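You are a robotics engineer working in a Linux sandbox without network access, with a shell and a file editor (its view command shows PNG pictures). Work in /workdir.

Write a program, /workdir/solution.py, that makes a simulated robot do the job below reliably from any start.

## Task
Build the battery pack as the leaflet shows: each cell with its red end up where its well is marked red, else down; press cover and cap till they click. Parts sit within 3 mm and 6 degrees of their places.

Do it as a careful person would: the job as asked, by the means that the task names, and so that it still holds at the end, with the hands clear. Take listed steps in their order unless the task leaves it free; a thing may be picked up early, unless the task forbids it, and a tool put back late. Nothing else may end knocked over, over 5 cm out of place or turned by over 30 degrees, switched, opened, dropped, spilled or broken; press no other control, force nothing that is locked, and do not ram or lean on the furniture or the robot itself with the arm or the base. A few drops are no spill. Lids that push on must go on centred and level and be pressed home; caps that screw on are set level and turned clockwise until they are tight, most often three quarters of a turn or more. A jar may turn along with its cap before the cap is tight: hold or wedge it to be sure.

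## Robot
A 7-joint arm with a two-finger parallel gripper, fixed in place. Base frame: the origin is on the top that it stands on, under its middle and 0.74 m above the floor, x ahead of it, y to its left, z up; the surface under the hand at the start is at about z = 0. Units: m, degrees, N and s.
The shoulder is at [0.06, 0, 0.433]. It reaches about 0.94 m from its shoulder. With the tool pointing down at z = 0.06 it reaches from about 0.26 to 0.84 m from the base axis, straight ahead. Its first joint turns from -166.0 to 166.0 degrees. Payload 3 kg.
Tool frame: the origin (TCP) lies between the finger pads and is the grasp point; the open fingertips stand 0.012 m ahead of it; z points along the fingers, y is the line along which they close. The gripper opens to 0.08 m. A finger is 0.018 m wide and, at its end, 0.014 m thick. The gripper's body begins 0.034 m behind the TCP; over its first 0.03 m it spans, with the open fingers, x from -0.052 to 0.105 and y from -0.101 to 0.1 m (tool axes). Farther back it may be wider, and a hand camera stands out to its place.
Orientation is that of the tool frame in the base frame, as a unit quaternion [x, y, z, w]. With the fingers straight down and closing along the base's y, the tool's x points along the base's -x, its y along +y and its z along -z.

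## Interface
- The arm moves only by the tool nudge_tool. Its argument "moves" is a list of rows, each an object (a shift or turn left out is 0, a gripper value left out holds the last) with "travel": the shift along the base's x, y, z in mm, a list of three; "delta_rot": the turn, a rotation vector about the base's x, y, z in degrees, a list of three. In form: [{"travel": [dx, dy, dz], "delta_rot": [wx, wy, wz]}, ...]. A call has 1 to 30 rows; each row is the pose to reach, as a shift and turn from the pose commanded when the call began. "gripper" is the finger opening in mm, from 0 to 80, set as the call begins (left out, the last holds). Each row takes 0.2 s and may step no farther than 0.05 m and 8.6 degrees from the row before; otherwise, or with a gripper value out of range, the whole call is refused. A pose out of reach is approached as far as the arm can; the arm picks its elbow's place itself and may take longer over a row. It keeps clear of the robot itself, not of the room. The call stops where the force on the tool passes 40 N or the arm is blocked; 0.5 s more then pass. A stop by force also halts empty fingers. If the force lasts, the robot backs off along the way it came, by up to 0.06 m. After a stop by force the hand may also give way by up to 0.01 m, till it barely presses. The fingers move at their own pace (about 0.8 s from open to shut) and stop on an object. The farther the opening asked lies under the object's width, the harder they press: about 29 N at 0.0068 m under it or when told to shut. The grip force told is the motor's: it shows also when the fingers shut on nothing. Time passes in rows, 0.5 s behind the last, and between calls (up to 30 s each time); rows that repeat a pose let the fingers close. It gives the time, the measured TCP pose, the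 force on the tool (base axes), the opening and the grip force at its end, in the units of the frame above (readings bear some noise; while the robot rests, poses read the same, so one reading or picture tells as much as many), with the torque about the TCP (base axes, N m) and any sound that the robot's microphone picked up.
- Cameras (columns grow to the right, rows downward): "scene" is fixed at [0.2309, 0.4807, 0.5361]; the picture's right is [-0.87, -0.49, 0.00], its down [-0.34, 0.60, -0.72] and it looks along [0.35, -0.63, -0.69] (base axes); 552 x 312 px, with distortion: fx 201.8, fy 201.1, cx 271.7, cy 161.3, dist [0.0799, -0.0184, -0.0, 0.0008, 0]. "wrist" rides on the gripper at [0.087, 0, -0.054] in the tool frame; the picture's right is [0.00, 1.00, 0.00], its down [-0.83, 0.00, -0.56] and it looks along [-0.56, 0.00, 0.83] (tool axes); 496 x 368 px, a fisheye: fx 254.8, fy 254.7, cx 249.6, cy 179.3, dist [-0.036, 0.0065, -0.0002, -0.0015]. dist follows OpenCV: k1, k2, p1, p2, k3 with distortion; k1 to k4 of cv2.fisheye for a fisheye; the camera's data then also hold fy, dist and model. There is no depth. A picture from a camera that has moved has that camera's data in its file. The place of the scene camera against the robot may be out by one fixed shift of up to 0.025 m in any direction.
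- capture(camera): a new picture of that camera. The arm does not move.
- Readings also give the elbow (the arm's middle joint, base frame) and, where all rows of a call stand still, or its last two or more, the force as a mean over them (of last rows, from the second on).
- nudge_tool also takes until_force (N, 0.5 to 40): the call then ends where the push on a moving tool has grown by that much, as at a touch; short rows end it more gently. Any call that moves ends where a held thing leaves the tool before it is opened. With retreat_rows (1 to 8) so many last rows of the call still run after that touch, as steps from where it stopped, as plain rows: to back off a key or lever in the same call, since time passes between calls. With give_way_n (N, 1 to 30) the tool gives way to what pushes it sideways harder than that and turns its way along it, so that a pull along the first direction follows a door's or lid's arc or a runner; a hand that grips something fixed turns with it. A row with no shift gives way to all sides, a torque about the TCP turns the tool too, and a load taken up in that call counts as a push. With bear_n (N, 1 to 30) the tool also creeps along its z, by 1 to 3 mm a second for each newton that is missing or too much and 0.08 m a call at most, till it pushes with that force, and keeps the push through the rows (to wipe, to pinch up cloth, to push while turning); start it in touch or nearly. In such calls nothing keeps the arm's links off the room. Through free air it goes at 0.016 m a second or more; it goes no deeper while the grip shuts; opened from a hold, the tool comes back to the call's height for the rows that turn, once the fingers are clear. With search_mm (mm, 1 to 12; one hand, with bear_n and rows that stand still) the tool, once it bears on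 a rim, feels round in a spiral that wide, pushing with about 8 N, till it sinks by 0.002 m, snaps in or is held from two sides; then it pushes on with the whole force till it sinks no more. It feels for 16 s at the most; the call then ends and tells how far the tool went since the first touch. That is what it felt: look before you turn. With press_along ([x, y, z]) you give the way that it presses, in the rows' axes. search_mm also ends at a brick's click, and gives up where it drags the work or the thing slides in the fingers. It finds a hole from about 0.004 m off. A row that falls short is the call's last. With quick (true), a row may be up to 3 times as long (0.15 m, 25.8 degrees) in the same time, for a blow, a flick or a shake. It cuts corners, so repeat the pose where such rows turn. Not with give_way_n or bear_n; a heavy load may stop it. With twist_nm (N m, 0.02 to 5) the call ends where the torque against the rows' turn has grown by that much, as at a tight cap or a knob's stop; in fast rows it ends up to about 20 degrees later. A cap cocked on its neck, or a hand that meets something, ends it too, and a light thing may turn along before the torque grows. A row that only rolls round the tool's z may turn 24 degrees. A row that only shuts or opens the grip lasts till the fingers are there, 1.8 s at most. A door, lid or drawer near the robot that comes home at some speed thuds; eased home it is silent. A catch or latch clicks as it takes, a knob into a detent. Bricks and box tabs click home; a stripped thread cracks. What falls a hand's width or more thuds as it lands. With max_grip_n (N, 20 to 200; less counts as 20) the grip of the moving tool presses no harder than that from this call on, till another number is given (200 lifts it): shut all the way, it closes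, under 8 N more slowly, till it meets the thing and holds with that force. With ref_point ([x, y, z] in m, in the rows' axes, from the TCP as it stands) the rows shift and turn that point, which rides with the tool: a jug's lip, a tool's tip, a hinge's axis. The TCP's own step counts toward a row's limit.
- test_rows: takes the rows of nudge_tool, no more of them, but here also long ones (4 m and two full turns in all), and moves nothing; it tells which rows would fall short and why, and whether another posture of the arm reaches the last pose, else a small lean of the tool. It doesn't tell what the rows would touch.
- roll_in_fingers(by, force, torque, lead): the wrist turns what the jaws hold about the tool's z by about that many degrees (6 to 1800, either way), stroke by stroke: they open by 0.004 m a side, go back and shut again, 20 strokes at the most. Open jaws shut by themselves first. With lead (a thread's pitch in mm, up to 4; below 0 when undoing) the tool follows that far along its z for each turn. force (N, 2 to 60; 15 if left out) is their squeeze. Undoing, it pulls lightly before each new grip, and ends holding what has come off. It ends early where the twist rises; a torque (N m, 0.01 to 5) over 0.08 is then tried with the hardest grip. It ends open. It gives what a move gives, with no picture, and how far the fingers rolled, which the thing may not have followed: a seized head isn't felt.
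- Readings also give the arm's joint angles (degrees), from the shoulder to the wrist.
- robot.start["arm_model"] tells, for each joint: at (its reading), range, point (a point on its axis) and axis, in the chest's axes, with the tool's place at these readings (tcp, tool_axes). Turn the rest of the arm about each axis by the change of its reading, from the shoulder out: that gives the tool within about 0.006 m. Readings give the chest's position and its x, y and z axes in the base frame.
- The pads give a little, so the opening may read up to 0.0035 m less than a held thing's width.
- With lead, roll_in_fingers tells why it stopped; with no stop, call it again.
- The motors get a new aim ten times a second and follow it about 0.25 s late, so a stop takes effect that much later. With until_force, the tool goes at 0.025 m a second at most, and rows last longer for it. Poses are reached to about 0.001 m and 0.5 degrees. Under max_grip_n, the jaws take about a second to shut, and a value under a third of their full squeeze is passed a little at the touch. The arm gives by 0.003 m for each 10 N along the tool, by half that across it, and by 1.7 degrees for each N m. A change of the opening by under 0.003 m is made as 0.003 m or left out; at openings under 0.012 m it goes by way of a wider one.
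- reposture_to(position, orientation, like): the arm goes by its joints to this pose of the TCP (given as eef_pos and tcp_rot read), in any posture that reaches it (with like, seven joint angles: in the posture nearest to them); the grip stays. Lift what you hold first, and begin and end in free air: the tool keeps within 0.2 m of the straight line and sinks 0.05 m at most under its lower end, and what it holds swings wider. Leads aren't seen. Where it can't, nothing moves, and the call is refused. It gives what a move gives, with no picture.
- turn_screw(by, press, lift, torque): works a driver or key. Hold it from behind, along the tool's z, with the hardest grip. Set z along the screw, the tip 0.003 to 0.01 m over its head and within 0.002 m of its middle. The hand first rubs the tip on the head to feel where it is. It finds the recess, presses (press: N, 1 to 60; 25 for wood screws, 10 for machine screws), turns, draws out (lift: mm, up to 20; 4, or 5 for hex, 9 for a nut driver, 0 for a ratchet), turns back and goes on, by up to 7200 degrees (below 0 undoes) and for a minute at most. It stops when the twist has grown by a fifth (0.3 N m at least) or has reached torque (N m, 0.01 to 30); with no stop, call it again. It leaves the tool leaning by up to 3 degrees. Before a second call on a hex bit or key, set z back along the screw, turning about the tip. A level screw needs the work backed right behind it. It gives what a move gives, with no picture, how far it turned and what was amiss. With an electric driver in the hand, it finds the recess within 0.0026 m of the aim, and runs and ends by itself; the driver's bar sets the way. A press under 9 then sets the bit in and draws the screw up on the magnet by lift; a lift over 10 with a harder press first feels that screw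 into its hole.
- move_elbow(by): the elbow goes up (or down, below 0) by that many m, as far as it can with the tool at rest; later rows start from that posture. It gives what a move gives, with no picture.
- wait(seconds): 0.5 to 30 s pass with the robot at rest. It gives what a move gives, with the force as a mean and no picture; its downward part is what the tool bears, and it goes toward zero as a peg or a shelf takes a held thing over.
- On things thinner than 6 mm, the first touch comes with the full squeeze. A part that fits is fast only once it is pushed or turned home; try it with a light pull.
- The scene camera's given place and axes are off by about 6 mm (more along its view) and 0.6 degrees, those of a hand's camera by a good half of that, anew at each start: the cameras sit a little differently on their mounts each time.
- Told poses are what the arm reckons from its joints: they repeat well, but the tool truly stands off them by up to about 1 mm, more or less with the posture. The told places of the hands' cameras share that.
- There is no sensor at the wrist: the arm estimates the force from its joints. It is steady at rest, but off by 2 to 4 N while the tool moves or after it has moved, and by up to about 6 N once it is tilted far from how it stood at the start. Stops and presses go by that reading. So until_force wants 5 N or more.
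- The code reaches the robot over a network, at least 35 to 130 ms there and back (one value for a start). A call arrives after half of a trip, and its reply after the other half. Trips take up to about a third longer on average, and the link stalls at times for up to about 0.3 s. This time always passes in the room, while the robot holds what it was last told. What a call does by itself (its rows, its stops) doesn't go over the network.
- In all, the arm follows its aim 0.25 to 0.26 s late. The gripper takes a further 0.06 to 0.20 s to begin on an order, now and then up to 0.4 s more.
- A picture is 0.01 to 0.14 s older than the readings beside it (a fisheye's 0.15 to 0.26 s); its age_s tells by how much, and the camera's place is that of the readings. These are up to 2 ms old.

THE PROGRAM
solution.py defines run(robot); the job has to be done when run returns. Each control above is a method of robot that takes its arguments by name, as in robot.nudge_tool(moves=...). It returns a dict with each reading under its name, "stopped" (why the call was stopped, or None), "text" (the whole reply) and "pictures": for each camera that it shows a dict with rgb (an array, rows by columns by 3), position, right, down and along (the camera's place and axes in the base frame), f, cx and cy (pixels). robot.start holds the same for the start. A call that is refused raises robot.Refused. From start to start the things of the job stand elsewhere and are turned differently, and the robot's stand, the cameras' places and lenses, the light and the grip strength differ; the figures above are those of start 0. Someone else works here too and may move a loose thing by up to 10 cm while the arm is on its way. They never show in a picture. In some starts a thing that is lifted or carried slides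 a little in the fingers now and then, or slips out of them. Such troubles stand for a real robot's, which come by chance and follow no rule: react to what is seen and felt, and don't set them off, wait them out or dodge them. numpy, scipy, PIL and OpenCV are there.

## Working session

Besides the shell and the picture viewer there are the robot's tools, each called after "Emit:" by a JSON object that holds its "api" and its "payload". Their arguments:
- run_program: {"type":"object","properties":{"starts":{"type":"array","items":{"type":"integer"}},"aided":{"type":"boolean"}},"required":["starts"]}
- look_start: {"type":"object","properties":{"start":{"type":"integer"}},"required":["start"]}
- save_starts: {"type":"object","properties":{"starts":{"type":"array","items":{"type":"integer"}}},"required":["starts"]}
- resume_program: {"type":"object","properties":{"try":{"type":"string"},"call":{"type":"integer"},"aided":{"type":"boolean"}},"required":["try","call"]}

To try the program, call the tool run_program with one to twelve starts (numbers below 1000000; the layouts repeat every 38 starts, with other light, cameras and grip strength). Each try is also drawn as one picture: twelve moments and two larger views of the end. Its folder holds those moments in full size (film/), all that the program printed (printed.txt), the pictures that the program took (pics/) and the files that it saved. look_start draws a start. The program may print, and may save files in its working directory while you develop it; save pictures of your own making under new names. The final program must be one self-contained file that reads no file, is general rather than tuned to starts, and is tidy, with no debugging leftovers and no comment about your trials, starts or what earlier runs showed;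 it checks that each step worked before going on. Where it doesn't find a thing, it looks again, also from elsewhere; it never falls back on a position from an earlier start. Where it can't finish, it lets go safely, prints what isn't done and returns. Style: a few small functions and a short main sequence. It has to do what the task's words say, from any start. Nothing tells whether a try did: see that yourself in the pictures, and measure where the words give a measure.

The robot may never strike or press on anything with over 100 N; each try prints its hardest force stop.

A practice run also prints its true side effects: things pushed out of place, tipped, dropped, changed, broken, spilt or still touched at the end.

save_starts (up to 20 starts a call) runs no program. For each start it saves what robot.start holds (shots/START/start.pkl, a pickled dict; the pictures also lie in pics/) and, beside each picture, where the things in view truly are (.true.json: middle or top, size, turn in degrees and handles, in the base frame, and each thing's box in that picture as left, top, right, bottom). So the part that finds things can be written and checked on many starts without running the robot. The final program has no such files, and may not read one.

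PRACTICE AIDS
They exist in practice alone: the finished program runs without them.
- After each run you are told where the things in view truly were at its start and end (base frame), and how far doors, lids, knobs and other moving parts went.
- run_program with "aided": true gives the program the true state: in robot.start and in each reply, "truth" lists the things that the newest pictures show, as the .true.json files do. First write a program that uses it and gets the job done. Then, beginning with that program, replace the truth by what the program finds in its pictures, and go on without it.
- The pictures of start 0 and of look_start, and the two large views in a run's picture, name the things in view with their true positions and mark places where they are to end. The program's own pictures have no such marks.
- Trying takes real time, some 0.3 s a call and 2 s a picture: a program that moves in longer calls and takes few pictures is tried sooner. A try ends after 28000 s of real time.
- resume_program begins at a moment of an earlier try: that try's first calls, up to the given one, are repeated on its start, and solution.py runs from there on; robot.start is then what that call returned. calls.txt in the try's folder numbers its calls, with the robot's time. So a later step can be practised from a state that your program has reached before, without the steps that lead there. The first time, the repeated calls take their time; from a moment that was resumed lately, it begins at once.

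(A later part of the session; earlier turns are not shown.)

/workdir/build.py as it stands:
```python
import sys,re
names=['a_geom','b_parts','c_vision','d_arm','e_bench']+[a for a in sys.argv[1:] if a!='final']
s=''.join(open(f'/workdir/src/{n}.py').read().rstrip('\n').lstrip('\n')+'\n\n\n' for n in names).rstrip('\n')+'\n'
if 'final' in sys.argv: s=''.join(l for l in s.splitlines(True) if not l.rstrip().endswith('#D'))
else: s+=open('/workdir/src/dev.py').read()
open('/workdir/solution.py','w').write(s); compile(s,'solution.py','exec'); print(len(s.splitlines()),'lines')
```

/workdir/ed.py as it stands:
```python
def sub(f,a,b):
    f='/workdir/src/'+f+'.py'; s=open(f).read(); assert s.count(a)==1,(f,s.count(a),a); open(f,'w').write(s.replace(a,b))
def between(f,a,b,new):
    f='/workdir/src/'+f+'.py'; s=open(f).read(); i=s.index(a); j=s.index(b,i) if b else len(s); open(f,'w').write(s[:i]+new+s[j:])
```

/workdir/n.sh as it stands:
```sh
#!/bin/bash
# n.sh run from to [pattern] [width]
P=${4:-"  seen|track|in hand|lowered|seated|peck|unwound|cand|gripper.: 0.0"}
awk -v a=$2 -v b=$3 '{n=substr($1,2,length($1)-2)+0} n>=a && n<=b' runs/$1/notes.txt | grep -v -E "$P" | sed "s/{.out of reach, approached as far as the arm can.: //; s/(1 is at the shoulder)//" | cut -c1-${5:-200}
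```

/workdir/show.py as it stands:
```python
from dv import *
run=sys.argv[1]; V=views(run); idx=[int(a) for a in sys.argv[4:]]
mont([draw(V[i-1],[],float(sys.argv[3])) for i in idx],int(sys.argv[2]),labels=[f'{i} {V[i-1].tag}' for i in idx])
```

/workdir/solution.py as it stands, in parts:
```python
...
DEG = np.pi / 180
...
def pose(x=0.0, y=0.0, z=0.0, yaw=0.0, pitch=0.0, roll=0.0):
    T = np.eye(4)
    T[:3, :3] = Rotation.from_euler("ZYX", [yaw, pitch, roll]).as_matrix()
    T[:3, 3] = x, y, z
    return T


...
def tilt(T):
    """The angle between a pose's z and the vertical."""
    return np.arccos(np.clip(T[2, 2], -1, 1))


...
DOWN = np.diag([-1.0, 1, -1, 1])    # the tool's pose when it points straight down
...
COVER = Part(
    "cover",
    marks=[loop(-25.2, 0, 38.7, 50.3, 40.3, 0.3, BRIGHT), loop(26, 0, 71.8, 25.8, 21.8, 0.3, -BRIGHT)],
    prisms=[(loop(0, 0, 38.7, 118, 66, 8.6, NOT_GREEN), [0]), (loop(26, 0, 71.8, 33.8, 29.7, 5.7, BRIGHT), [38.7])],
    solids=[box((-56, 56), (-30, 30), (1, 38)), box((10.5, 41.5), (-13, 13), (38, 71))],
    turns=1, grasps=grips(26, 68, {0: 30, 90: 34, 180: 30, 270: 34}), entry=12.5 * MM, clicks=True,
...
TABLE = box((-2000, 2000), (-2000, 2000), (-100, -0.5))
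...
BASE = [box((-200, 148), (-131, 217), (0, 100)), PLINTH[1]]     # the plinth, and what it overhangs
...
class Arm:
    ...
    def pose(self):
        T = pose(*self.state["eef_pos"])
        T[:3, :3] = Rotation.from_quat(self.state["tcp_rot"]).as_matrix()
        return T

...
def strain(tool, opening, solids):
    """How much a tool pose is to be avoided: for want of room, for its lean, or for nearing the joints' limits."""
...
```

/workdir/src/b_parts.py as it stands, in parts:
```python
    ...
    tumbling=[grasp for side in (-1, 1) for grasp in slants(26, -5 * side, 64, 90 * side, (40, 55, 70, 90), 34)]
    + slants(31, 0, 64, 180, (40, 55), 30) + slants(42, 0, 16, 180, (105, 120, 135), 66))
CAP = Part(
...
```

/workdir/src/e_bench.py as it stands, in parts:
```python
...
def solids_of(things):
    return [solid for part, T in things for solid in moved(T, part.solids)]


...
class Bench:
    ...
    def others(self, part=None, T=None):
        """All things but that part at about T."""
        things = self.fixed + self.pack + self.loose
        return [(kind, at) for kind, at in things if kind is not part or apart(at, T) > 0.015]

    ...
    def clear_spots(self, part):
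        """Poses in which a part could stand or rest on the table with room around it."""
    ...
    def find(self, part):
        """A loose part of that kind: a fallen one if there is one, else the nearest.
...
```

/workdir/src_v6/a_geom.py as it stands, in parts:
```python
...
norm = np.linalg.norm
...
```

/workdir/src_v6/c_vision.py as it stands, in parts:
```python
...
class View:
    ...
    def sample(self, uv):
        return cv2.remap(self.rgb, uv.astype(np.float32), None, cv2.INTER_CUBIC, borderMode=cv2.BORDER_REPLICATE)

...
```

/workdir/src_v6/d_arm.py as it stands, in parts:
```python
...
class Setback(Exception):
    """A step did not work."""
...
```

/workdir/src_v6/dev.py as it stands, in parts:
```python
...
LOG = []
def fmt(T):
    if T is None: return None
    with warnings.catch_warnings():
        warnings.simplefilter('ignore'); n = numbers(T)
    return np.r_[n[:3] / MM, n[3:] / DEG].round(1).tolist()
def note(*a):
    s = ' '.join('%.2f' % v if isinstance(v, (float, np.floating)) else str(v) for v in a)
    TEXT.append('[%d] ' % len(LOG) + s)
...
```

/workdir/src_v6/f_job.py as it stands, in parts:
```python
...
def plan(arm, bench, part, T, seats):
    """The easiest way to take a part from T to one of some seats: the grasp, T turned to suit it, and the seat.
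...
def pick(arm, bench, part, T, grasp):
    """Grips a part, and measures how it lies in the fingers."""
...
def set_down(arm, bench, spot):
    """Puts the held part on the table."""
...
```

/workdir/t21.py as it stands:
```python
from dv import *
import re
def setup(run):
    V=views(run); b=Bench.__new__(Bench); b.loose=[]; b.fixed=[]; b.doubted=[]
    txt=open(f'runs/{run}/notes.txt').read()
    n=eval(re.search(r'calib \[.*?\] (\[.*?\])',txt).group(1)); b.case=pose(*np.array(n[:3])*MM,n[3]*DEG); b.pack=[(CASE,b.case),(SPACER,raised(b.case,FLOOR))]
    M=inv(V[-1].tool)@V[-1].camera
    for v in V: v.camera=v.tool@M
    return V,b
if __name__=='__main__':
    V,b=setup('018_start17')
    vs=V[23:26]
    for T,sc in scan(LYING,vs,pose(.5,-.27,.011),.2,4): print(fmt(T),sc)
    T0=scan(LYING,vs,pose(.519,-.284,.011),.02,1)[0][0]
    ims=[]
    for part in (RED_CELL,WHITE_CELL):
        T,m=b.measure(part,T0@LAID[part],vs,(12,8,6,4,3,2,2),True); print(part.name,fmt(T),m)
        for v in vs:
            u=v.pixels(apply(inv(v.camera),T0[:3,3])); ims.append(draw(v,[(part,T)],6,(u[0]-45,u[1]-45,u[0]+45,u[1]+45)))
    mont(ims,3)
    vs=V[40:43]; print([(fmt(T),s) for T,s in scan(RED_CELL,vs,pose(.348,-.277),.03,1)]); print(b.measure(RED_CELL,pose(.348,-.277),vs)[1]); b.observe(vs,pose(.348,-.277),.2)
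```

```bash
cd /workdir && cat > t52.py <<'EOF'
import numpy as np,importlib.util,sys
sp=importlib.util.spec_from_file_location('s','/workdir/solution.py'); s=importlib.util.module_from_spec(sp); sys.modules['s']=s; sp.loader.exec_module(s)
from s import *
np.set_printoptions(precision=1,suppress=True,linewidth=200)
for name,rest in (('up',pose()),('end',COVER.rests[-2]),('154',COVER.rests[-1])):
    print(name)
    for g in COVER.tumbling[-10:]:
        print(' ',round(tilt(rest@g.tool@DOWN)/DEG),g.width,np.array([strain(pose(.5,0,0,y*DEG)@rest@g.tool,g.width+.016,[TABLE]+BASE) for y in range(0,360,30)]))
EOF
python t52.py; sed -n 1335,1350p solution.py
```

```text
up
  40 0.03 [  3.   14.1  21.7   3.4   2.5 108.7 276.3 108.5   2.2   2.2   2.3   2.4]
  40 0.03 [  2.2   2.1   2.    2.1   2.4 108.8 277.2 126.1  12.4   2.8   2.4   2.3]
  55 0.03 [  3.8  14.8  22.5   4.1   3.1 129.6 358.  129.4   2.8   2.9   3.    3.1]
  55 0.03 [  2.9   2.8   2.8   2.9   3.  129.7 358.9 147.   13.    3.6   3.1   3. ]
  105 0.066 [inf inf inf inf inf inf inf inf inf inf inf inf]
  105 0.066 [inf inf inf inf inf inf inf inf inf inf inf inf]
  120 0.066 [inf inf inf inf inf inf inf inf inf inf inf inf]
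  120 0.066 [inf inf inf inf inf inf inf inf inf inf inf inf]
  135 0.066 [inf inf inf inf inf inf inf inf inf inf inf inf]
  135 0.066 [inf inf inf inf inf inf inf inf inf inf inf inf]
end
  50 0.03 [418.4 139.9   9.5   3.1   2.8   2.7   2.7   2.6   2.5   2.6   2.7 117.8]
  50 0.03 [417.5 117.5   2.6   2.7   2.8   2.9   3.5  12.7  29.3   4.4   2.9 117.8]
  35 0.03 [224.7 102.7   8.7   2.4   2.1   2.    1.9   1.8   1.8   1.9   2.   80.7]
  35 0.03 [223.8  80.3   1.8   1.9   2.    2.1   2.8  12.   28.5   3.7   2.2  80.6]
  15 0.066 [ 1.8 16.7 12.9  1.6  1.1  1.5  4.1  1.3  0.8  0.9  1.   1.1]
  15 0.066 [ 0.9  0.8  0.8  0.9  1.   1.6  5.  14.4 17.8  1.9  1.1  1. ]
  30 0.066 [ 2.5 17.5 13.7  2.4  2.  48.  93.9 47.8  1.7  1.6  1.8  1.9]
  30 0.066 [ 1.7  1.5  1.6  1.7  1.9 48.1 94.8 60.8 18.7  2.7  1.9  1.8]
  45 0.066 [  3.3  18.2  14.4   3.1   4.8 125.9 283.9 125.7   4.4   2.4   2.5   2.6]
  45 0.066 [  2.4   2.3   2.3   2.4   4.7 126.1 284.7 138.8  21.4   3.4   2.6   2.5]
154
  114 0.03 [inf inf inf inf inf inf inf inf inf inf inf inf]
  114 0.03 [inf inf inf inf inf inf inf inf inf inf inf inf]
  99 0.03 [inf inf inf inf inf inf inf inf inf inf inf inf]
  99 0.03 [inf inf inf inf inf inf inf inf inf inf inf inf]
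  49 0.066 [394.5 144.2  11.2   3.2   2.8   2.7   2.6   2.5   2.5   2.6   2.7 125.1]
  49 0.066 [393.7 124.8   2.5   2.6   2.7   2.8   3.5  13.7  25.    4.    2.9 125. ]
  34 0.066 [203.7 102.3  10.5   2.4   2.1   2.    1.9   1.8   1.7   1.8   1.9  83.3]
  34 0.066 [202.8  82.9   1.8   1.9   2.    2.1   2.7  12.9  24.2   3.3   2.1  83.2]
  19 0.066 [43.4 37.3  9.7  1.7  1.3  1.2  1.1  1.   1.   1.1  1.2 18.2]
  19 0.066 [42.5 17.9  1.   1.1  1.2  1.3  2.  12.2 23.5  2.5  1.4 18.1]
    put_aside(arm, bench)
def run(robot):
    arm = Arm(robot); bench = Bench(arm)
    global print
    print = lambda *a: None
    for k in range(2):
        try:
            for rest in COVER.rests[-2:]:
                T = bench.find(COVER)
                seats = [S for S in bench.clear_spots(COVER) if norm(S[2, :3] - rest[2, :3]) < 0.01]
                saved, COVER.grasps = COVER.grasps, COVER.tumbling
                way = plan(arm, bench, COVER, T, seats); COVER.grasps = saved
                pick(arm, bench, COVER, way[1], way[0]); set_down(arm, bench, way[2]); arm.tried = []
                note('TURNED', fmt(way[2]), truth_of())
            bench.loose = [x for x in bench.loose if x[0] is not COVER]
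            spot = arm.pose; put_aside(arm, bench)
```

```bash
cd /workdir && python - <<'EOF'
from ed import *
sub('b_parts','(105, 120, 135), 66','(110, 130, 150), 66')
sub('x_flip','''            for rest in COVER.rests[-2:]:
''','''            T = bench.find(COVER)
            seats = [S for S in bench.clear_spots(COVER) if tilt(S) < 0.01 and strain(S @ COVER.tumbling[-10].tool, .046, [TABLE] + BASE + solids_of(bench.others(COVER, T))) < 4]
            way = plan(arm, bench, COVER, T, seats)
            pick(arm, bench, COVER, way[1], way[0]); set_down(arm, bench, way[2]); arm.tried = []
            for rest in COVER.rests[-2:]:
''')
EOF
python build.py f_job x_flip; tail -3 runs/042_start105/notes.txt
```

```text
1397 lines
TypeError: 'NoneType' object is not subscriptable

[9] cpu 19.89
```

Emit:
{"api": "run_program", "payload": {"starts": [102,118], "aided": true}}

```text
start 102: the program ran to its end; ended at 229 s after 108 calls; force stops 0; side effects: none; picture: runs/043_start102/film.png
truly, at the start (base frame, m): cell spacer middle [0.198, 0.325, 0.026], turned -44.0 degrees; battery cell middle [0.263, 0.138, 0.027], turned 180.0 degrees; battery cell middle [0.263, 0.192, 0.027], turned 180.0 degrees; battery cell middle [0.345, 0.305, 0.022], turned -62.0 degrees; battery cell middle [0.317, 0.138, 0.027], turned 180.0 degrees; battery cell middle [0.603, 0.138, 0.027], turned 180.0 degrees; battery cell middle [0.702, 0.252, 0.022], turned -78.0 degrees; battery cell middle [0.603, 0.192, 0.027], turned 180.0 degrees; battery cell middle [0.492, 0.107, 0.022], turned 163.0 degrees; link board middle [0.313, -0.016, 0.023], turned -59.0 degrees; battery cover middle [0.513, -0.017, 0.036], turned -170.0 degrees; terminal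 cap middle [0.432, 0.104, 0.008], turned -31.0 degrees; cell stand middle [0.63, 0.165, 0.009], turned 0.0 degrees; battery case middle [0.463, 0.2, 0.021], turned 0.0 degrees; cell stand middle [0.29, 0.165, 0.009], turned 0.0 degrees; upper drill shell middle [0.853, 0.22, 0.015], turned 0.0 degrees
truly, at the end (base frame, m): cell spacer middle [0.198, 0.325, 0.026], turned -44.0 degrees; battery cell middle [0.263, 0.138, 0.027], turned 180.0 degrees; battery cell middle [0.263, 0.192, 0.027], turned 180.0 degrees; battery cell middle [0.345, 0.305, 0.022], turned -62.0 degrees; battery cell middle [0.317, 0.138, 0.027], turned 180.0 degrees; battery cell middle [0.603, 0.138, 0.027], turned 180.0 degrees; battery cell middle [0.702, 0.252, 0.022], turned -78.0 degrees; battery cell middle [0.603, 0.192, 0.027], turned 180.0 degrees; battery cell middle [0.492, 0.107, 0.022], turned 163.0 degrees; link board middle [0.313, -0.016, 0.023], turned -59.0 degrees; battery cover middle [0.406, 0.036, 0.059], turned -27.0 degrees; terminal cap middle [0.432, 0.104, 0.008], turned -31.0 degrees; battery case middle [0.463, 0.2, 0.021], turned 0.0 degrees; cell stand middle [0.29, 0.165, 0.009], turned 0.0 degrees; cell stand middle [0.63, 0.165, 0.009], turned 0.0 degrees

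start 118: the program ran to its end; ended at 32 s after 27 calls; force stops 0; side effects: none; picture: runs/043_start118/film.png
truly, at the start (base frame, m): cell spacer middle [0.422, 0.009, 0.026], turned 64.0 degrees; battery cell middle [0.305, 0.046, 0.022], turned -167.0 degrees; battery cell middle [0.251, 0.185, 0.027], turned 165.0 degrees; battery cell middle [0.46, 0.233, 0.022], turned 180.0 degrees; battery cell middle [0.289, 0.119, 0.027], turned 165.0 degrees; battery cell middle [0.609, 0.089, 0.027], turned -173.0 degrees; battery cell middle [0.548, -0.006, 0.022], turned -112.0 degrees; battery cell middle [0.602, 0.142, 0.027], turned -173.0 degrees; battery cell middle [0.728, 0.079, 0.022], turned -13.0 degrees; link board middle [0.353, 0.289, 0.023], turned 112.0 degrees; battery cover middle [0.614, 0.272, 0.036], turned -135.0 degrees; terminal cap middle [0.14, 0.306, 0.008], turned -160.0 degrees; battery pack leaflet middle [0.433, 0.477, 0.133], turned 1.0 degrees; battery case middle [0.463, 0.15, 0.021], turned 0.0 degrees; cell stand middle [0.632, 0.119, 0.009], turned 7.0 degrees; cell stand middle [0.27, 0.152, 0.009], turned -15.0 degrees
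truly, at the end (base frame, m): cell spacer middle [0.422, 0.009, 0.026], turned 64.0 degrees; battery cell middle [0.305, 0.046, 0.022], turned -167.0 degrees; battery cell middle [0.251, 0.185, 0.027], turned 165.0 degrees; battery cell middle [0.46, 0.233, 0.022], turned 180.0 degrees; battery cell middle [0.289, 0.119, 0.027], turned 165.0 degrees; battery cell middle [0.609, 0.089, 0.027], turned -173.0 degrees; battery cell middle [0.548, -0.006, 0.022], turned -112.0 degrees; battery cell middle [0.602, 0.142, 0.027], turned -173.0 degrees; battery cell middle [0.728, 0.079, 0.022], turned -13.0 degrees; link board middle [0.353, 0.289, 0.023], turned 112.0 degrees; battery cover middle [0.614, 0.272, 0.036], turned -135.0 degrees; terminal cap middle [0.14, 0.306, 0.008], turned -160.0 degrees; battery case middle [0.463, 0.15, 0.021], turned 0.0 degrees; cell stand middle [0.632, 0.119, 0.009], turned 7.0 degrees; cell stand middle [0.27, 0.152, 0.009], turned -15.0 degrees; battery pack leaflet middle [0.433, 0.477, 0.133], turned 1.0 degrees
```

```bash
cd /workdir && ./n.sh 043_start102 9 200 "  seen (red|white|cell|spa|link|cap)|track|lowered|seated|peck|unwound|gripper.: 0.0" 170 | head -70; tail -5 runs/043_start118/notes.txt | cut -c1-150
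```

```text
[9] calib [-0.0, 0.5, 4.5, -0.2, 0.2, -0.2] [459.5, 199.9, 0.0, 0.0, 0.0, 0.0] 0.77
[9] find leaflet [377.0, 418.1, -1.3, 1.0, 0.0, 0.0] 0.87 0.94
[9]   seen cover [513.2, -16.7, -0.0, -170.0, 0.0, 0.0] 0.67
[9]   unwinding [-25.3, -11.0, 56.4, 151.4, 15.8, 36.0, -56.3]
[9]   plan cover [513.2, -16.7, -0.0, -170.0, 0.0, 0.0] grasp [26.0, 0.0, 68.0, -90.0, 0.0, 0.0] cost 0.20 0.11 unreached 0 0 twists [-58.  31.]
[10]   seen cover [512.8, -16.3, -0.0, -170.4, -0.0, 0.0] 0.77
[11]   near [512.7, -16.2, -0.0, -170.5, 0.0, -0.0] 0.71
[12]   gripped [0.3, -0.0, -0.0, -0.0, 0.1, -0.3] 0.72
[13]   in hand [-0.2, -0.0, 0.1, -0.0, 0.2, 0.0] 0.79
[13]   in hand [0.0, -0.0, 0.0, -0.3, -0.0, -0.1] 0.82
[13]    mv t=76 {'until_force': 6} err [ 0.   0.3 11.7] TOUCH  F [-1.4, 1.1, 1.3] w 33.30 36.00
[14]   seen cover [364.1, 58.7, -0.0, 120.3, 0.0, 0.0] 0.76
[14]   plan cover [364.1, 58.7, -0.0, 120.3, 0.0, 0.0] grasp [31.0, 0.0, 64.0, -0.0, 40.0, -0.0] cost 2.21 2.57 unreached 0 0 twists [-59. -19.]
[15]   seen cover [363.8, 57.9, 0.0, 120.0, 0.0, 0.0] 0.72
[16]   near [363.7, 58.1, -0.0, 120.0, 0.0, 0.0] 0.74
[17]   gripped [0.4, 0.0, -0.6, 0.3, 0.0, 0.0] 0.78
[18]   in hand [0.9, 0.2, -0.3, 0.0, -0.7, -0.0] 0.63
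[18]   in hand [1.1, 0.2, -0.4, -0.0, -0.9, -0.0] 0.60
[18]    mv t=108 {'until_force': 6} err [ 0.2  0.3 12.1] TOUCH  F [-0.8, -1.6, -0.5] w 29.60 36.00
[19]   seen cover [502.0, 27.0, 59.0, 60.8, -90.0, 0.0] 0.54
[19] TURNED [502.4, 26.6, 59.0, 60.0, -90.0, 0.0] ([0.485, -0.005, 0.059], -25.0, 90)
[19]   unwinding [-21.0, -6.8, 17.4, 151.9, 3.4, 34.7, -47.4]
[19]   plan cover [502.0, 27.0, 59.0, 60.8, -90.0, 0.0] grasp [42.0, 0.0, 16.0, -180.0, 70.0, -180.0] cost 1.05 2.35 unreached 0 0 twists [-14. -42.]
[20] FAILED the cover is not where it was seen ([0.406, 0.036, 0.059], -27.0, 90)
[23]    cand cover [459.0, 194.6, -0.7, -173.5, -5.3, 98.7] 0.58 1.24
[23]    cand cover [432.6, 189.6, 19.8, -21.0, -14.2, -122.3] 0.57 1.22
[23]    cand cover [458.4, 230.1, -1.1, 179.8, -0.0, -90.4] 0.53 1.12
[23]    cand cover [473.6, 225.6, 1.2, 6.9, 5.4, 88.5] 0.48 1.03
[23]    cand cover [466.6, 197.1, 53.2, 4.1, 3.0, 147.4] 0.46 0.98
[23]    cand cover [409.0, 242.1, 47.9, -73.9, -42.1, 168.4] 0.38 0.81
[23]    cand cover [449.5, 194.4, 46.1, 179.1, 1.2, -130.1] 0.36 0.77
[23]    cand cover [498.4, 159.0, 30.0, 179.9, 0.4, 107.4] 0.36 0.76
[23]    cand cover [497.9, 161.4, 28.4, -8.5, -6.8, -105.8] 0.35 0.75
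[23]    cand cover [477.5, 174.4, 59.3, -4.0, -16.6, -168.4] 0.34 0.71
[23]    cand white-up cell [345.4, 298.9, 46.7, 68.8, -3.5, -177.0] 0.77 1.62
[23]    cand white-up cell [699.5, 251.9, 34.0, 37.8, 44.2, 169.5] 0.63 1.13
[27]    cand cover [425.9, 64.4, 57.4, -29.7, -88.4, 85.4] 0.80 1.70
[27]   seen cover [425.9, 64.4, 57.4, -29.7, -88.4, 85.4] 0.80
[27]    cand cover [773.4, 241.8, 65.4, -87.3, 6.5, -120.4] 0.45 0.96
[27]    cand cover [838.5, 165.8, 56.0, -69.1, 20.9, 134.0] 0.45 0.95
[27]    cand cover [460.2, 156.6, 49.0, -1.1, 3.1, -106.3] 0.44 0.94
[27]    cand cover [446.6, 237.7, 48.5, 0.4, 1.9, 115.4] 0.40 0.86
[27]    cand cover [823.0, 263.0, 47.1, 152.8, -5.9, 146.1] 0.37 0.79
[27]    cand cover [835.6, 246.7, 46.5, 89.9, -9.4, -129.8] 0.36 0.77
[27]    cand cover [797.5, 248.4, 22.7, 101.2, -0.9, 30.0] 0.35 0.74
[30]    cand cover [436.0, 198.7, 25.7, 179.9, 0.3, 170.2] 0.66 1.40
[30]    cand cover [425.3, 65.8, 58.8, -167.5, -89.9, -135.8] 0.62 1.33
[30]   seen cover [425.3, 65.8, 58.8, -167.5, -89.9, -135.8] 0.62
[30]    cand cover [425.3, 65.8, 58.8, -164.5, -89.9, -138.8] 0.62 1.32
[30]    cand cover [287.9, 163.2, 61.6, -179.8, -10.6, -152.9] 0.34 0.73
[30] Traceback (most recent call last):
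[30] cpu 201.18
    return umr_minimum(a, axis, None, out, keepdims, initial, where)
ValueError: zero-size array to reduction operation minimum which has no identity

[9] cpu 20.00
```

```bash
cd /workdir && cat > src/x_flip.py <<'EOF'
import random
RNG = random.Random()
def truth_of():
    for entry in LOG[::-1]:
        for t in entry[5] or []:
            if 'cover' in t['name']: return t['centre'], t['yaw'], t.get('tilt')
_advance = advance
STAGE = [0]
def advance(arm, bench, part, guide, offset):
    if part is not COVER or STAGE[0] > 2: return _advance(arm, bench, part, guide, offset)
    T, k = bench.find(COVER), STAGE[0]
    solids = [TABLE] + BASE + solids_of(bench.others(COVER, T))
    rest = [pose(), *COVER.rests[-2:]][k]
    seats = [S for S in bench.clear_spots(COVER) if norm(S[2, :3] - rest[2, :3]) < 0.01]
    if k == 0: seats = [S for S in seats if strain(S @ COVER.tumbling[-10].tool, .046, solids) < 4]
    if k == 2: seats = RNG.sample(seats, len(seats) // 4 + 1)
    saved = COVER.grasps
    if k: COVER.grasps = COVER.tumbling
    way = plan(arm, bench, COVER, T, seats) if seats else None; COVER.grasps = saved
    if way is None: STAGE[0] = 9; note('NOWAY', k); return
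    pick(arm, bench, COVER, way[1], way[0]); set_down(arm, bench, way[2]); arm.tried = []
    note('TURNED', fmt(way[2]), truth_of()); STAGE[0] += 1
    if k == 2:
        bench.loose = [x for x in bench.loose if x[0] is not COVER]
        if RNG.random() < 0.6: raise Setback('it was dropped')
        bench.studied = bench.case
EOF
python build.py f_job x_flip
```

```text
1390 lines
```

Emit:
{"api": "run_program", "payload": {"starts": [102,105,118,110], "aided": true}}

```text
start 102: the program ran to its end; ended at 913 s after 545 calls; force stops 0; side effects: none; picture: runs/044_start102/film.png
truly, at the start (base frame, m): cell spacer middle [0.198, 0.325, 0.026], turned -44.0 degrees; battery cell middle [0.263, 0.138, 0.027], turned 180.0 degrees; battery cell middle [0.263, 0.192, 0.027], turned 180.0 degrees; battery cell middle [0.345, 0.305, 0.022], turned -62.0 degrees; battery cell middle [0.317, 0.138, 0.027], turned 180.0 degrees; battery cell middle [0.603, 0.138, 0.027], turned 180.0 degrees; battery cell middle [0.702, 0.252, 0.022], turned -78.0 degrees; battery cell middle [0.603, 0.192, 0.027], turned 180.0 degrees; battery cell middle [0.492, 0.107, 0.022], turned 163.0 degrees; link board middle [0.313, -0.016, 0.023], turned -59.0 degrees; battery cover middle [0.513, -0.017, 0.036], turned -170.0 degrees; terminal cap middle [0.432, 0.104, 0.008], turned -31.0 degrees; cell stand middle [0.63, 0.165, 0.009], turned 0.0 degrees; battery case middle [0.463, 0.2, 0.021], turned 0.0 degrees; cell stand middle [0.29, 0.165, 0.009], turned 0.0 degrees; upper drill shell middle [0.853, 0.22, 0.015], turned 0.0 degrees
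truly, at the end (base frame, m): battery cover middle [0.461, 0.199, 0.068], turned 0.0 degrees; terminal cap middle [0.487, 0.199, 0.1], turned 0.0 degrees; battery case middle [0.463, 0.199, 0.021], turned 0.0 degrees; cell stand middle [0.63, 0.165, 0.009], turned 0.0 degrees; cell stand middle [0.29, 0.165, 0.009], turned 0.0 degrees; battery pack leaflet middle [0.376, 0.515, 0.133], turned 1.0 degrees; upper drill shell middle [0.853, 0.22, 0.015], turned 0.0 degrees
Trying again, as the white-up cell slipped from the fingers.
The battery pack is built.

start 105: the program ran to its end; ended at 1920 s after 801 calls; force stops 0; side effects: none; picture: runs/044_start105/film.png
truly, at the start (base frame, m): cell spacer middle [0.479, 0.044, 0.026], turned -102.0 degrees; battery cell middle [0.241, 0.175, 0.027], turned -142.0 degrees; battery cell middle [0.208, 0.218, 0.027], turned -142.0 degrees; battery cell middle [0.287, 0.354, 0.022], turned -90.0 degrees; battery cell middle [0.284, 0.209, 0.027], turned -142.0 degrees; battery cell middle [0.604, 0.15, 0.027], turned -180.0 degrees; battery cell middle [0.604, -0.005, 0.022], turned 8.0 degrees; battery cell middle [0.604, 0.204, 0.027], turned -180.0 degrees; battery cell middle [0.619, 0.08, 0.022], turned -88.0 degrees; link board middle [0.386, 0.329, 0.023], turned 108.0 degrees; battery cover middle [0.609, 0.323, 0.036], turned 83.0 degrees; terminal cap middle [0.216, 0.409, 0.008], turned 139.0 degrees; battery case middle [0.463, 0.2, 0.021], turned 0.0 degrees; cell stand middle [0.631, 0.177, 0.009], turned 0.0 degrees; cell stand middle [0.246, 0.213, 0.009], turned 38.0 degrees
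truly, at the end (base frame, m): cell spacer middle [0.461, 0.199, 0.04], turned -180.0 degrees; link board middle [0.461, 0.199, 0.08], turned 0.0 degrees; battery cover middle [0.381, 0.309, 0.028], turned -120.0 degrees; terminal cap middle [0.216, 0.409, 0.008], turned 139.0 degrees; cell stand middle [0.63, 0.177, 0.009], turned 0.0 degrees; battery pack leaflet middle [0.559, 0.509, 0.133], turned 1.0 degrees; battery case middle [0.463, 0.199, 0.021], turned 0.0 degrees; upper drill shell middle [0.853, 0.22, 0.015], turned 0.0 degrees
Trying again, as the spacer slipped from the fingers.
Trying again, as the red-up cell slipped from the fingers.
Trying again, as the white-up cell slipped from the fingers.
Trying again, as the cover slipped from the fingers.
Trying again, as the cover is not where it was seen.
Trying again, as it was dropped.
Trying again, as no cover was found.
Trying again, as the hand could not get at the cover.
Trying again, as no cover was found.
Trying again, as no cover was found.
Trying again, as no cover was found.
Trying again, as no cover was found.
Trying again, as no cover was found.
Trying again, as no cover was found.
Stopped, as no cover was found. Still to be put in: cover, cap.

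start 118: the program ran to its end; ended at 688 s after 470 calls; force stops 0; side effects: none; picture: runs/044_start118/film.png
truly, at the start (base frame, m): cell spacer middle [0.422, 0.009, 0.026], turned 64.0 degrees; battery cell middle [0.305, 0.046, 0.022], turned -167.0 degrees; battery cell middle [0.251, 0.185, 0.027], turned 165.0 degrees; battery cell middle [0.46, 0.233, 0.022], turned 180.0 degrees; battery cell middle [0.289, 0.119, 0.027], turned 165.0 degrees; battery cell middle [0.609, 0.089, 0.027], turned -173.0 degrees; battery cell middle [0.548, -0.006, 0.022], turned -112.0 degrees; battery cell middle [0.602, 0.142, 0.027], turned -173.0 degrees; battery cell middle [0.728, 0.079, 0.022], turned -13.0 degrees; link board middle [0.353, 0.289, 0.023], turned 112.0 degrees; battery cover middle [0.614, 0.272, 0.036], turned -135.0 degrees; terminal cap middle [0.14, 0.306, 0.008], turned -160.0 degrees; battery pack leaflet middle [0.433, 0.477, 0.133], turned 1.0 degrees; battery case middle [0.463, 0.15, 0.021], turned 0.0 degrees; cell stand middle [0.632, 0.119, 0.009], turned 7.0 degrees; cell stand middle [0.27, 0.152, 0.009], turned -15.0 degrees
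truly, at the end (base frame, m): battery cover middle [0.461, 0.149, 0.068], turned 0.0 degrees; terminal cap middle [0.487, 0.149, 0.1], turned 180.0 degrees; battery case middle [0.463, 0.149, 0.021], turned 0.0 degrees; cell stand middle [0.632, 0.119, 0.009], turned 7.0 degrees; cell stand middle [0.27, 0.152, 0.009], turned -15.0 degrees; battery pack leaflet middle [0.433, 0.477, 0.133], turned 1.0 degrees; upper drill shell middle [0.853, 0.17, 0.015], turned 0.0 degrees
Trying again, as the white-up cell slipped from the fingers.
Trying again, as the link board slipped from the fingers.
Trying again, as the cover is not where it was seen.
Trying again, as the arm fell short.
The battery pack is built.

start 110: the program ran to its end; ended at 708 s after 454 calls; force stops 0; side effects: none; picture: runs/044_start110/film.png
truly, at the start (base frame, m): cell spacer middle [0.423, 0.08, 0.026], turned -136.0 degrees; battery cell middle [0.254, -0.064, 0.022], turned -114.0 degrees; battery cell middle [0.322, 0.021, 0.027], turned 135.0 degrees; battery cell middle [0.518, -0.019, 0.022], turned 75.0 degrees; battery cell middle [0.322, -0.056, 0.027], turned 135.0 degrees; battery cell middle [0.478, -0.334, 0.027], turned 149.0 degrees; battery cell middle [0.567, -0.226, 0.022], turned -169.0 degrees; battery cell middle [0.506, -0.288, 0.027], turned 149.0 degrees; battery cell middle [0.651, -0.294, 0.022], turned 144.0 degrees; link board middle [0.248, 0.105, 0.023], turned -54.0 degrees; battery cover middle [0.643, -0.109, 0.036], turned -169.0 degrees; terminal cap middle [0.38, -0.195, 0.008], turned 163.0 degrees; battery pack leaflet middle [0.696, 0.116, 0.133], turned -45.0 degrees; cell stand middle [0.322, -0.018, 0.009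], turned -45.0 degrees
truly, at the end (base frame, m): battery cover middle [0.467, -0.114, 0.068], turned -45.0 degrees; terminal cap middle [0.485, -0.133, 0.1], turned 135.0 degrees; battery case middle [0.468, -0.116, 0.021], turned -45.0 degrees; cell stand middle [0.515, -0.325, 0.009], turned -31.0 degrees; cell stand middle [0.322, -0.018, 0.009], turned -45.0 degrees; battery pack leaflet middle [0.696, 0.116, 0.133], turned -45.0 degrees; upper drill shell middle [0.759, -0.377, 0.015], turned -45.0 degrees
Trying again, as the cover is not where it was seen.
Trying again, as the cover is not where it was seen.
Trying again, as it was dropped.
The battery pack is built.
```

```bash
cd /workdir; for s in 102 105 118 110; do echo == $s; awk '/== cover/{f=1} f' runs/044_start$s/notes.txt | grep -E "TURNED|NOWAY|SETBACK|seen cover|plan cover|near|draw|cand cover.* 1\.[0-9]+$" | sed -n '4,$p' | cut -c1-125 | head -$([ $s = 105 ] && echo 48 || echo 26); done
```

```text
== 102
[91]   seen cover [249.5, 300.1, 0.0, -59.6, 0.0, -0.0] 0.61
[91] TURNED [249.6, 300.2, 0.0, -60.0, 0.0, 0.0] ([0.25, 0.3, 0.036], -60.0, 0)
[91]   plan cover [249.5, 300.1, 0.0, -59.6, 0.0, -0.0] grasp [31.0, 0.0, 64.0, 180.0, -40.0, 0.0] cost 2.26 2.52 unreached 0
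[92]   seen cover [248.7, 300.6, 0.0, -59.5, -0.0, 0.0] 0.54
[93]   near [249.0, 300.7, -0.0, -59.5, 0.0, 0.0] 0.57
[96]   seen cover [318.9, -4.6, 59.0, -119.9, -90.0, 0.0] 0.61
[96] TURNED [320.1, -4.8, 59.0, -120.0, -90.0, 0.0] ([0.337, 0.026, 0.059], 155.0, 90)
[96]   plan cover [318.9, -4.6, 59.0, -119.9, -90.0, 0.0] grasp [42.0, 0.0, 16.0, -0.0, -30.0, 180.0] cost 3.76 0.31 unreache
[97]   seen cover [319.2, -2.7, 59.0, -119.0, -90.0, 0.0] 0.82
[98]   near [319.4, -3.3, 59.0, -118.3, -90.0, 0.0] 0.72
[101]   seen cover [492.7, 60.6, 60.6, 90.2, -26.0, 180.0] 0.65
[101] TURNED [494.1, 59.2, 60.6, 90.0, -26.0, 180.0] ([0.494, 0.073, 0.028], 90.0, 154)
[105]    cand cover [493.4, 57.9, 58.1, 90.4, -26.7, -179.8] 0.59 1.25
[105]   seen cover [493.4, 57.9, 58.1, 90.4, -26.7, -179.8] 0.59
[108]    cand cover [493.0, 57.8, 60.5, 90.3, -26.0, 180.0] 0.57 1.20
[108]   seen cover [493.0, 57.8, 60.5, 90.3, -26.0, 180.0] 0.57
[108]    cand cover [493.0, 57.9, 60.3, 90.4, -26.4, 179.9] 0.55 1.16
[108]   plan cover [493.0, 57.8, 60.5, 90.3, -26.0, 180.0] grasp [42.0, 0.0, 16.0, -0.0, -50.0, 180.0] cost 1.31 2.15 unreach
[109]   seen cover [493.3, 57.2, 60.5, 90.0, -26.0, 180.0] 0.61
[110]   near [493.2, 57.7, 60.5, 89.8, -26.0, 180.0] 0.69
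[113]   seen cover [319.4, -5.0, 59.0, -89.7, -90.0, 0.0] 0.76
[113]   plan cover [319.4, -5.0, 59.0, -89.7, -90.0, 0.0] grasp [31.0, 0.0, 64.0, 180.0, -55.0, 0.0] cost 1.86 2.82 unreached
[114]   seen cover [319.9, -6.7, 59.0, -90.2, -90.0, 0.0] 0.60
[115]   near [320.1, -6.3, 59.0, -89.5, -90.0, 0.0] 0.53
[122]   seen cover [510.5, -6.5, -0.0, -119.8, 0.0, 0.0] 0.77
[122]   plan cover [510.5, -6.5, -0.0, -119.8, 0.0, 0.0] grasp [26.0, 0.0, 68.0, 90.0, 0.0, 0.0] cost 0.25 0.07 unreached 0 0
== 105
[93] SETBACK the cover slipped from the fingers [610.7, 349.1, 164.3, -97.2, 0.3, 180.0]
[96]   seen cover [608.8, 331.8, 0.0, 84.3, 0.0, 0.0] 0.69
[96]   plan cover [608.8, 331.8, 0.0, 84.3, 0.0, 0.0] grasp [26.0, 0.0, 68.0, 90.0, 0.0, 0.0] cost 0.87 0.01 unreached 0 0 tw
[97]   seen cover [608.4, 331.3, 0.0, 84.1, 0.0, 0.0] 0.71
[98]   near [608.3, 331.1, 0.0, 84.1, 0.0, -0.0] 0.77
[101]   seen cover [389.1, 321.8, 0.0, 0.0, 0.0, -0.0] 0.79
[101] TURNED [388.5, 322.1, 0.0, 0.0, 0.0, 0.0] ([0.39, 0.322, 0.036], 0.0, 0)
[101]   plan cover [389.1, 321.8, 0.0, 0.0, 0.0, -0.0] grasp [31.0, 0.0, 64.0, 180.0, -40.0, 0.0] cost 2.33 2.51 unreached 0 
[102]   seen cover [387.8, 321.6, 0.0, -0.2, 0.0, 0.0] 0.53
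[103]   near [388.7, 321.4, 0.0, 0.1, -0.0, 0.0] 0.39
[103] SETBACK the cover is not where it was seen [418.5, 321.6, 86.0, 0.1, 40.1, -179.9]
[106]   seen cover [389.0, 321.5, 0.0, 0.2, 0.0, 0.0] 0.75
[106]   plan cover [389.0, 321.5, 0.0, 0.2, 0.0, 0.0] grasp [31.0, 0.0, 64.0, -0.0, 40.0, -0.0] cost 3.22 2.56 unreached 0 0 
[107]   seen cover [389.2, 322.0, 0.0, 0.3, 0.0, -0.0] 0.71
[108]   near [389.2, 322.4, 0.0, 0.2, 0.0, -0.0] 0.73
[111]   seen cover [575.9, 35.0, 59.0, 60.3, -90.0, 0.0] 0.70
[111] TURNED [574.7, 35.3, 59.0, 60.0, -90.0, 0.0] ([0.558, 0.003, 0.059], -25.0, 90)
[111]   plan cover [575.9, 35.0, 59.0, 60.3, -90.0, 0.0] grasp [42.0, 0.0, 16.0, -180.0, 30.0, -180.0] cost 3.05 0.30 unreach
[112]   seen cover [575.7, 34.9, 59.0, 60.2, -90.0, 0.0] 0.88
[113]   near [575.7, 34.8, 59.0, 59.9, -90.0, 0.0] 0.71
[116]   seen cover [388.4, 322.7, 60.6, -120.2, -26.0, -180.0] 0.58
[116] TURNED [388.5, 322.1, 60.6, -120.0, -26.0, -180.0] ([0.381, 0.309, 0.028], -120.0, 154)
[116] SETBACK it was dropped [366.0, 283.5, 114.8, -120.2, 4.6, 179.9]
[119]    cand cover [482.9, 216.5, -10.0, -1.5, 3.6, 60.9] 0.92 1.97
[119]    cand cover [465.9, 229.9, 28.0, 178.0, -2.9, -99.5] 0.60 1.28
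[119]    cand cover [437.6, 210.1, 28.2, -163.6, 1.4, -137.8] 0.58 1.24
[123]    cand cover [255.0, 197.3, -79.3, -141.9, -5.9, 88.1] 0.80 1.71
[123]    cand cover [234.9, 228.6, -22.3, -141.6, -10.0, 177.8] 0.64 1.36
[123]    cand cover [245.3, 216.9, -85.6, 38.0, -7.4, -124.7] 0.57 1.21
[123]    cand cover [827.2, 267.5, 42.1, -5.7, -23.3, -80.0] 0.55 1.17
[123]    cand cover [235.2, 229.2, -19.9, 38.4, 10.5, 172.5] 0.54 1.15
[123]    cand cover [270.9, 208.4, 6.2, 134.9, -41.5, 170.4] 0.49 1.04
[127]    cand cover [839.6, 175.6, 50.8, -89.7, 14.5, -146.2] 0.47 1.00
[127] SETBACK no cover was found [596.3, 268.9, 270.0, -63.8, -19.5, 180.0]
[134]    cand cover [235.0, 229.1, -36.6, -141.6, -6.2, -174.2] 0.70 1.50
[134]    cand cover [242.9, 216.5, -39.0, -141.6, -4.0, 149.1] 0.60 1.28
[134]    cand cover [815.5, 266.2, 48.6, 3.4, 22.9, -79.8] 0.54 1.14
[134]   seen cover [815.5, 266.2, 48.6, 3.4, 22.9, -79.8] 0.54
[134]    cand cover [814.7, 267.6, 44.0, 179.3, 2.3, 80.4] 0.47 1.00
[137]   draw cover [815.5, 266.2, 48.6, 3.4, 22.9, -79.8] [ 58. -16.   0.] ([778.3, 287.9, 115.4, 60.0, 0.0, 0.0], np.float64
[137] SETBACK the hand could not get at the cover [804.6, 279.4, 92.3, -120.4, 0.3, 179.9]
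[144]    cand cover [240.1, 214.8, -42.1, 38.0, -6.8, -149.1] 0.76 1.62
[144]    cand cover [240.1, 214.7, -42.3, -142.0, 7.0, 149.0] 0.74 1.58
[148] SETBACK no cover was found [595.7, 268.5, 270.1, -63.5, -19.8, -179.9]
[155]    cand cover [232.4, 195.8, -1.8, 125.9, -19.3, -173.1] 0.72 1.53
[159] SETBACK no cover was found [596.3, 268.7, 270.5, -63.5, -19.7, -179.7]
[162]    cand cover [460.7, 225.2, 27.2, 179.2, -1.0, -91.1] 0.61 1.29
[162]    cand cover [457.5, 178.9, 33.4, 179.0, 1.8, 111.3] 0.49 1.05
== 118
[78]   seen cover [531.2, 25.7, 0.0, -119.6, 0.0, 0.0] 0.67
[78] TURNED [530.4, 25.6, 0.0, -120.0, 0.0, 0.0] ([0.531, 0.025, 0.036], -120.0, 0)
[78]   plan cover [531.2, 25.7, 0.0, -119.6, 0.0, 0.0] grasp [31.0, 0.0, 64.0, 180.0, -55.0, 0.0] cost 3.01 1.80 unreached 0 
[79]   seen cover [531.7, 26.4, 0.0, -119.6, 0.0, 0.0] 0.61
[80]   near [530.3, 24.8, -0.0, -119.1, 0.0, 0.0] 0.39
[80] SETBACK the cover is not where it was seen [515.9, -0.4, 85.3, -119.5, 54.9, 180.0]
[83]   seen cover [531.2, 26.2, -0.0, -119.4, 0.0, 0.0] 0.71
[83]   plan cover [531.2, 26.2, -0.0, -119.4, 0.0, 0.0] grasp [31.0, 0.0, 64.0, 180.0, -40.0, 0.0] cost 2.72 2.76 unreached 0
[84]   seen cover [531.1, 26.3, -0.0, -119.4, 0.0, 0.0] 0.53
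[85]   near [531.5, 26.6, 0.0, -119.5, 0.0, 0.0] 0.43
[86] SETBACK the arm fell short [492.6, 3.2, 231.8, -118.6, 13.6, -179.3]
[88]   seen cover [543.3, 2.8, -0.0, -119.8, -0.0, 0.0] 0.57
[91]   seen cover [543.2, 1.8, -0.0, -119.7, 0.0, 0.0] 0.69
[91]   plan cover [543.2, 1.8, -0.0, -119.7, 0.0, 0.0] grasp [31.0, 0.0, 64.0, 180.0, -40.0, 0.0] cost 3.56 2.66 unreached 0 
[92]   seen cover [543.9, 2.6, 0.0, -120.1, 0.0, 0.0] 0.51
[93]   near [543.8, 2.3, 0.0, -120.0, 0.0, 0.0] 0.41
[96]   seen cover [423.9, 16.6, 59.0, 179.8, -90.0, 0.0] 0.59
[96] TURNED [423.9, 16.2, 59.0, 180.0, -90.0, 0.0] ([0.46, 0.016, 0.059], 95.0, 90)
[96] NOWAY 2
[96]   plan cover [423.9, 16.6, 59.0, 179.8, -90.0, 0.0] grasp [31.0, 0.0, 64.0, 180.0, -40.0, 0.0] cost 2.67 2.06 unreached 
[97]   seen cover [423.4, 16.9, 59.0, 179.8, -90.0, 0.0] 0.60
[98]   near [424.4, 16.4, 59.0, -179.9, -90.0, 0.0] 0.50
[105]   seen cover [543.9, 3.5, -0.0, -120.2, 0.0, 0.0] 0.72
[105]   plan cover [543.9, 3.5, -0.0, -120.2, 0.0, 0.0] grasp [26.0, 0.0, 68.0, 90.0, 0.0, 0.0] cost 0.25 0.09 unreached 0 0 
[106]   seen cover [543.8, 2.7, -0.0, -120.0, 0.0, 0.0] 0.75
[107]   near [543.8, 2.8, 0.0, -120.2, 0.0, 0.0] 0.84
== 110
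[66]   seen cover [586.3, -230.6, -0.0, -149.8, 0.0, 0.0] 0.72
[66] TURNED [586.4, -230.4, 0.0, -150.0, 0.0, 0.0] ([0.586, -0.231, 0.036], -150.0, 0)
[66]   plan cover [586.3, -230.6, -0.0, -149.8, 0.0, 0.0] grasp [31.0, 0.0, 64.0, 180.0, -40.0, 0.0] cost 2.16 2.69 unreached
[67]   seen cover [586.2, -230.5, -0.0, -149.8, 0.0, 0.0] 0.65
[68]   near [586.3, -230.6, 0.0, -150.1, -0.0, 0.0] 0.25
[68] SETBACK the cover is not where it was seen [559.1, -245.9, 86.3, -149.6, 39.8, -179.8]
[71]   seen cover [586.1, -230.6, 0.0, -149.7, 0.0, 0.0] 0.76
[71]   plan cover [586.1, -230.6, 0.0, -149.7, 0.0, 0.0] grasp [31.0, 0.0, 64.0, 180.0, -40.0, 0.0] cost 3.63 2.69 unreached 
[72]   seen cover [586.8, -230.0, 0.0, -149.8, 0.0, 0.0] 0.63
[73]   near [586.6, -230.4, 0.0, -150.0, 0.0, 0.0] 0.30
[73] SETBACK the cover is not where it was seen [559.6, -245.3, 86.0, -149.7, 39.9, 179.9]
[76]   seen cover [586.1, -230.6, 0.0, -149.7, 0.0, 0.0] 0.78
[76]   plan cover [586.1, -230.6, 0.0, -149.7, 0.0, 0.0] grasp [31.0, 0.0, 64.0, 180.0, -40.0, 0.0] cost 5.14 2.69 unreached 
[77]   seen cover [586.8, -231.2, 0.0, -150.1, -0.0, 0.0] 0.63
[78]   near [586.6, -230.1, 0.0, -149.9, -0.0, 0.0] 0.47
[81]   seen cover [426.4, 69.1, 59.0, -60.0, -90.0, 0.0] 0.56
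[81] TURNED [425.7, 69.7, 59.0, -60.0, -90.0, 0.0] ([0.409, 0.1, 0.059], -145.0, 90)
[81]   plan cover [426.4, 69.1, 59.0, -60.0, -90.0, 0.0] grasp [42.0, 0.0, 16.0, -0.0, -30.0, 180.0] cost 3.22 0.22 unreached
[82]   seen cover [420.7, 73.9, 59.0, -65.8, -90.0, 0.0] 0.55
[83]   near [422.7, 72.0, 59.0, -60.8, -90.0, 0.0] 0.87
[86]   seen cover [587.5, -229.6, 60.6, 29.9, -26.0, 180.0] 0.44
[86] TURNED [586.4, -230.4, 60.6, 30.0, -26.0, 180.0] ([0.6, -0.226, 0.028], 30.0, 154)
[86] SETBACK it was dropped [625.6, -209.4, 110.8, -150.4, -4.2, -179.0]
[89]    cand cover [586.3, -233.7, 60.8, 30.0, -25.9, -179.8] 0.72 1.17
[89]   seen cover [586.3, -233.7, 60.8, 30.0, -25.9, -179.8] 0.72
[89]    cand cover [502.6, -94.7, 47.3, -45.5, -2.2, 114.3] 0.48 1.03
```

```bash
cd /workdir && cat t22.py | head -30; cat dv.py | head -40; python show.py 044_start105 4 0.62 116 117 118 119 >/dev/null
```

```text
from t21 import *
import dv
exec(open('/workdir/src/f_job.py').read())
def full(run, surveys=(1,5)):
    V,b=setup(run); txt=open(f'runs/{run}/notes.txt').read()
    m=re.search(r'find leaflet (\[.*?\])',txt)
    if m:
        n=eval(m.group(1)); b.fixed=[(LEAFLET,pose(n[0]*MM,n[1]*MM,0,n[3]*DEG))]
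    far=[v for v in V if v.tag=='survey'][:4]
    dv.QUIET=True; b.observe(far,b.case,.5); dv.QUIET=False; b.bounds=[T[:2,3] for _,T in b.loose]
    return V,b
class FakeArm:
    def __init__(s,v): s.mount=inv(v.tool)@v.camera; s.tried=[]
    def unwind(s): pass
    def reaches(s,*a): return True
if __name__=='__main__':
    V,b=full('023_start6')
    b.loose=[(k,T) for k,T in b.loose if k is not SPACER and not (k is RED_CELL and apart(T,pose(.425,.29))<.01)]
    b.search(V[18:21],pose(.425,.2477),.2)
    for k,T in b.loose: print(k.name,fmt(T))
    T=b.find(RED_CELL); part=RED_CELL
    solids=[TABLE]+PLINTH+solids_of(b.others(part,T))
    for g in SLANTED+OVERHEAD:
        out=[]
        for s in part.turned(T):
            tool=s@g.tool
            out.append((round(strain(tool,g.width+.016,solids),1),round(gap(apply(tool,HAND_POINTS),solids)/MM),round(gap(apply(tool,lattice(fingers(g.width+.016),.004)),solids)/MM),round(polar(tool)[3]/DEG)))
        print(g.width,[out[i] for i in (0,1,11)])
import sys,pickle,time
QUIET=False
for f in ('a_geom','b_parts','c_vision','d_arm','e_bench'): exec(open(f'/workdir/src/{f}.py').read())
from m2 import mont
def fmt(T,k=1): n=numbers(T); return np.r_[n[:3]/MM,n[3:]/DEG].round(k).tolist()
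NOM=np.eye(4); NOM[:3,:3]=Rotation.from_matrix(np.array([[0,1,0],[-0.8264,0,-0.5631],[-0.5631,0,0.8264]]).T).as_matrix(); NOM[:3,3]=.087,0,-.054
def views(run,mount=None):
    L=pickle.load(open(f'/workdir/runs/{run}/log.pkl','rb')); out=[]
    for tag,pic,tool,w,m,truth,t in L:
        v=View(pic,tool,m if mount is None else mount,w); v.tag=tag; v.w=w; v.truth=truth; v.t=t; out.append(v)
    return out
def startview(s):
    d=pickle.load(open(f'/workdir/shots/{s}/start.pkl','rb')); T=pose(*d['eef_pos']); T[:3,:3]=Rotation.from_quat(d['tcp_rot']).as_matrix()
    return View(d['pictures']['wrist'],T,NOM,.08)
def draw(v,items=(),sc=2,crop=None):
    im=cv2.resize(v.lens['rgb'][:,:,::-1],None,fx=sc,fy=sc,interpolation=cv2.INTER_CUBIC)
    for part,T in items:
        o=part.outline((inv(T)@v.camera)[:3,3]); P=apply(T,o[:,0]); P=P[v.shows(P,moved(T,part.solids))]
        for u in v.pixels(apply(inv(v.camera),P)): cv2.circle(im,tuple(((u+.5)*sc-.5).round().astype(int)),1,(255,255,0),-1)
    if crop: im=im[int(crop[1]*sc):int(crop[3]*sc),int(crop[0]*sc):int(crop[2]*sc)]
    return im
def note(*a): QUIET or print(*['%.2f'%v if isinstance(v,(float,np.floating)) else v for v in a])
```

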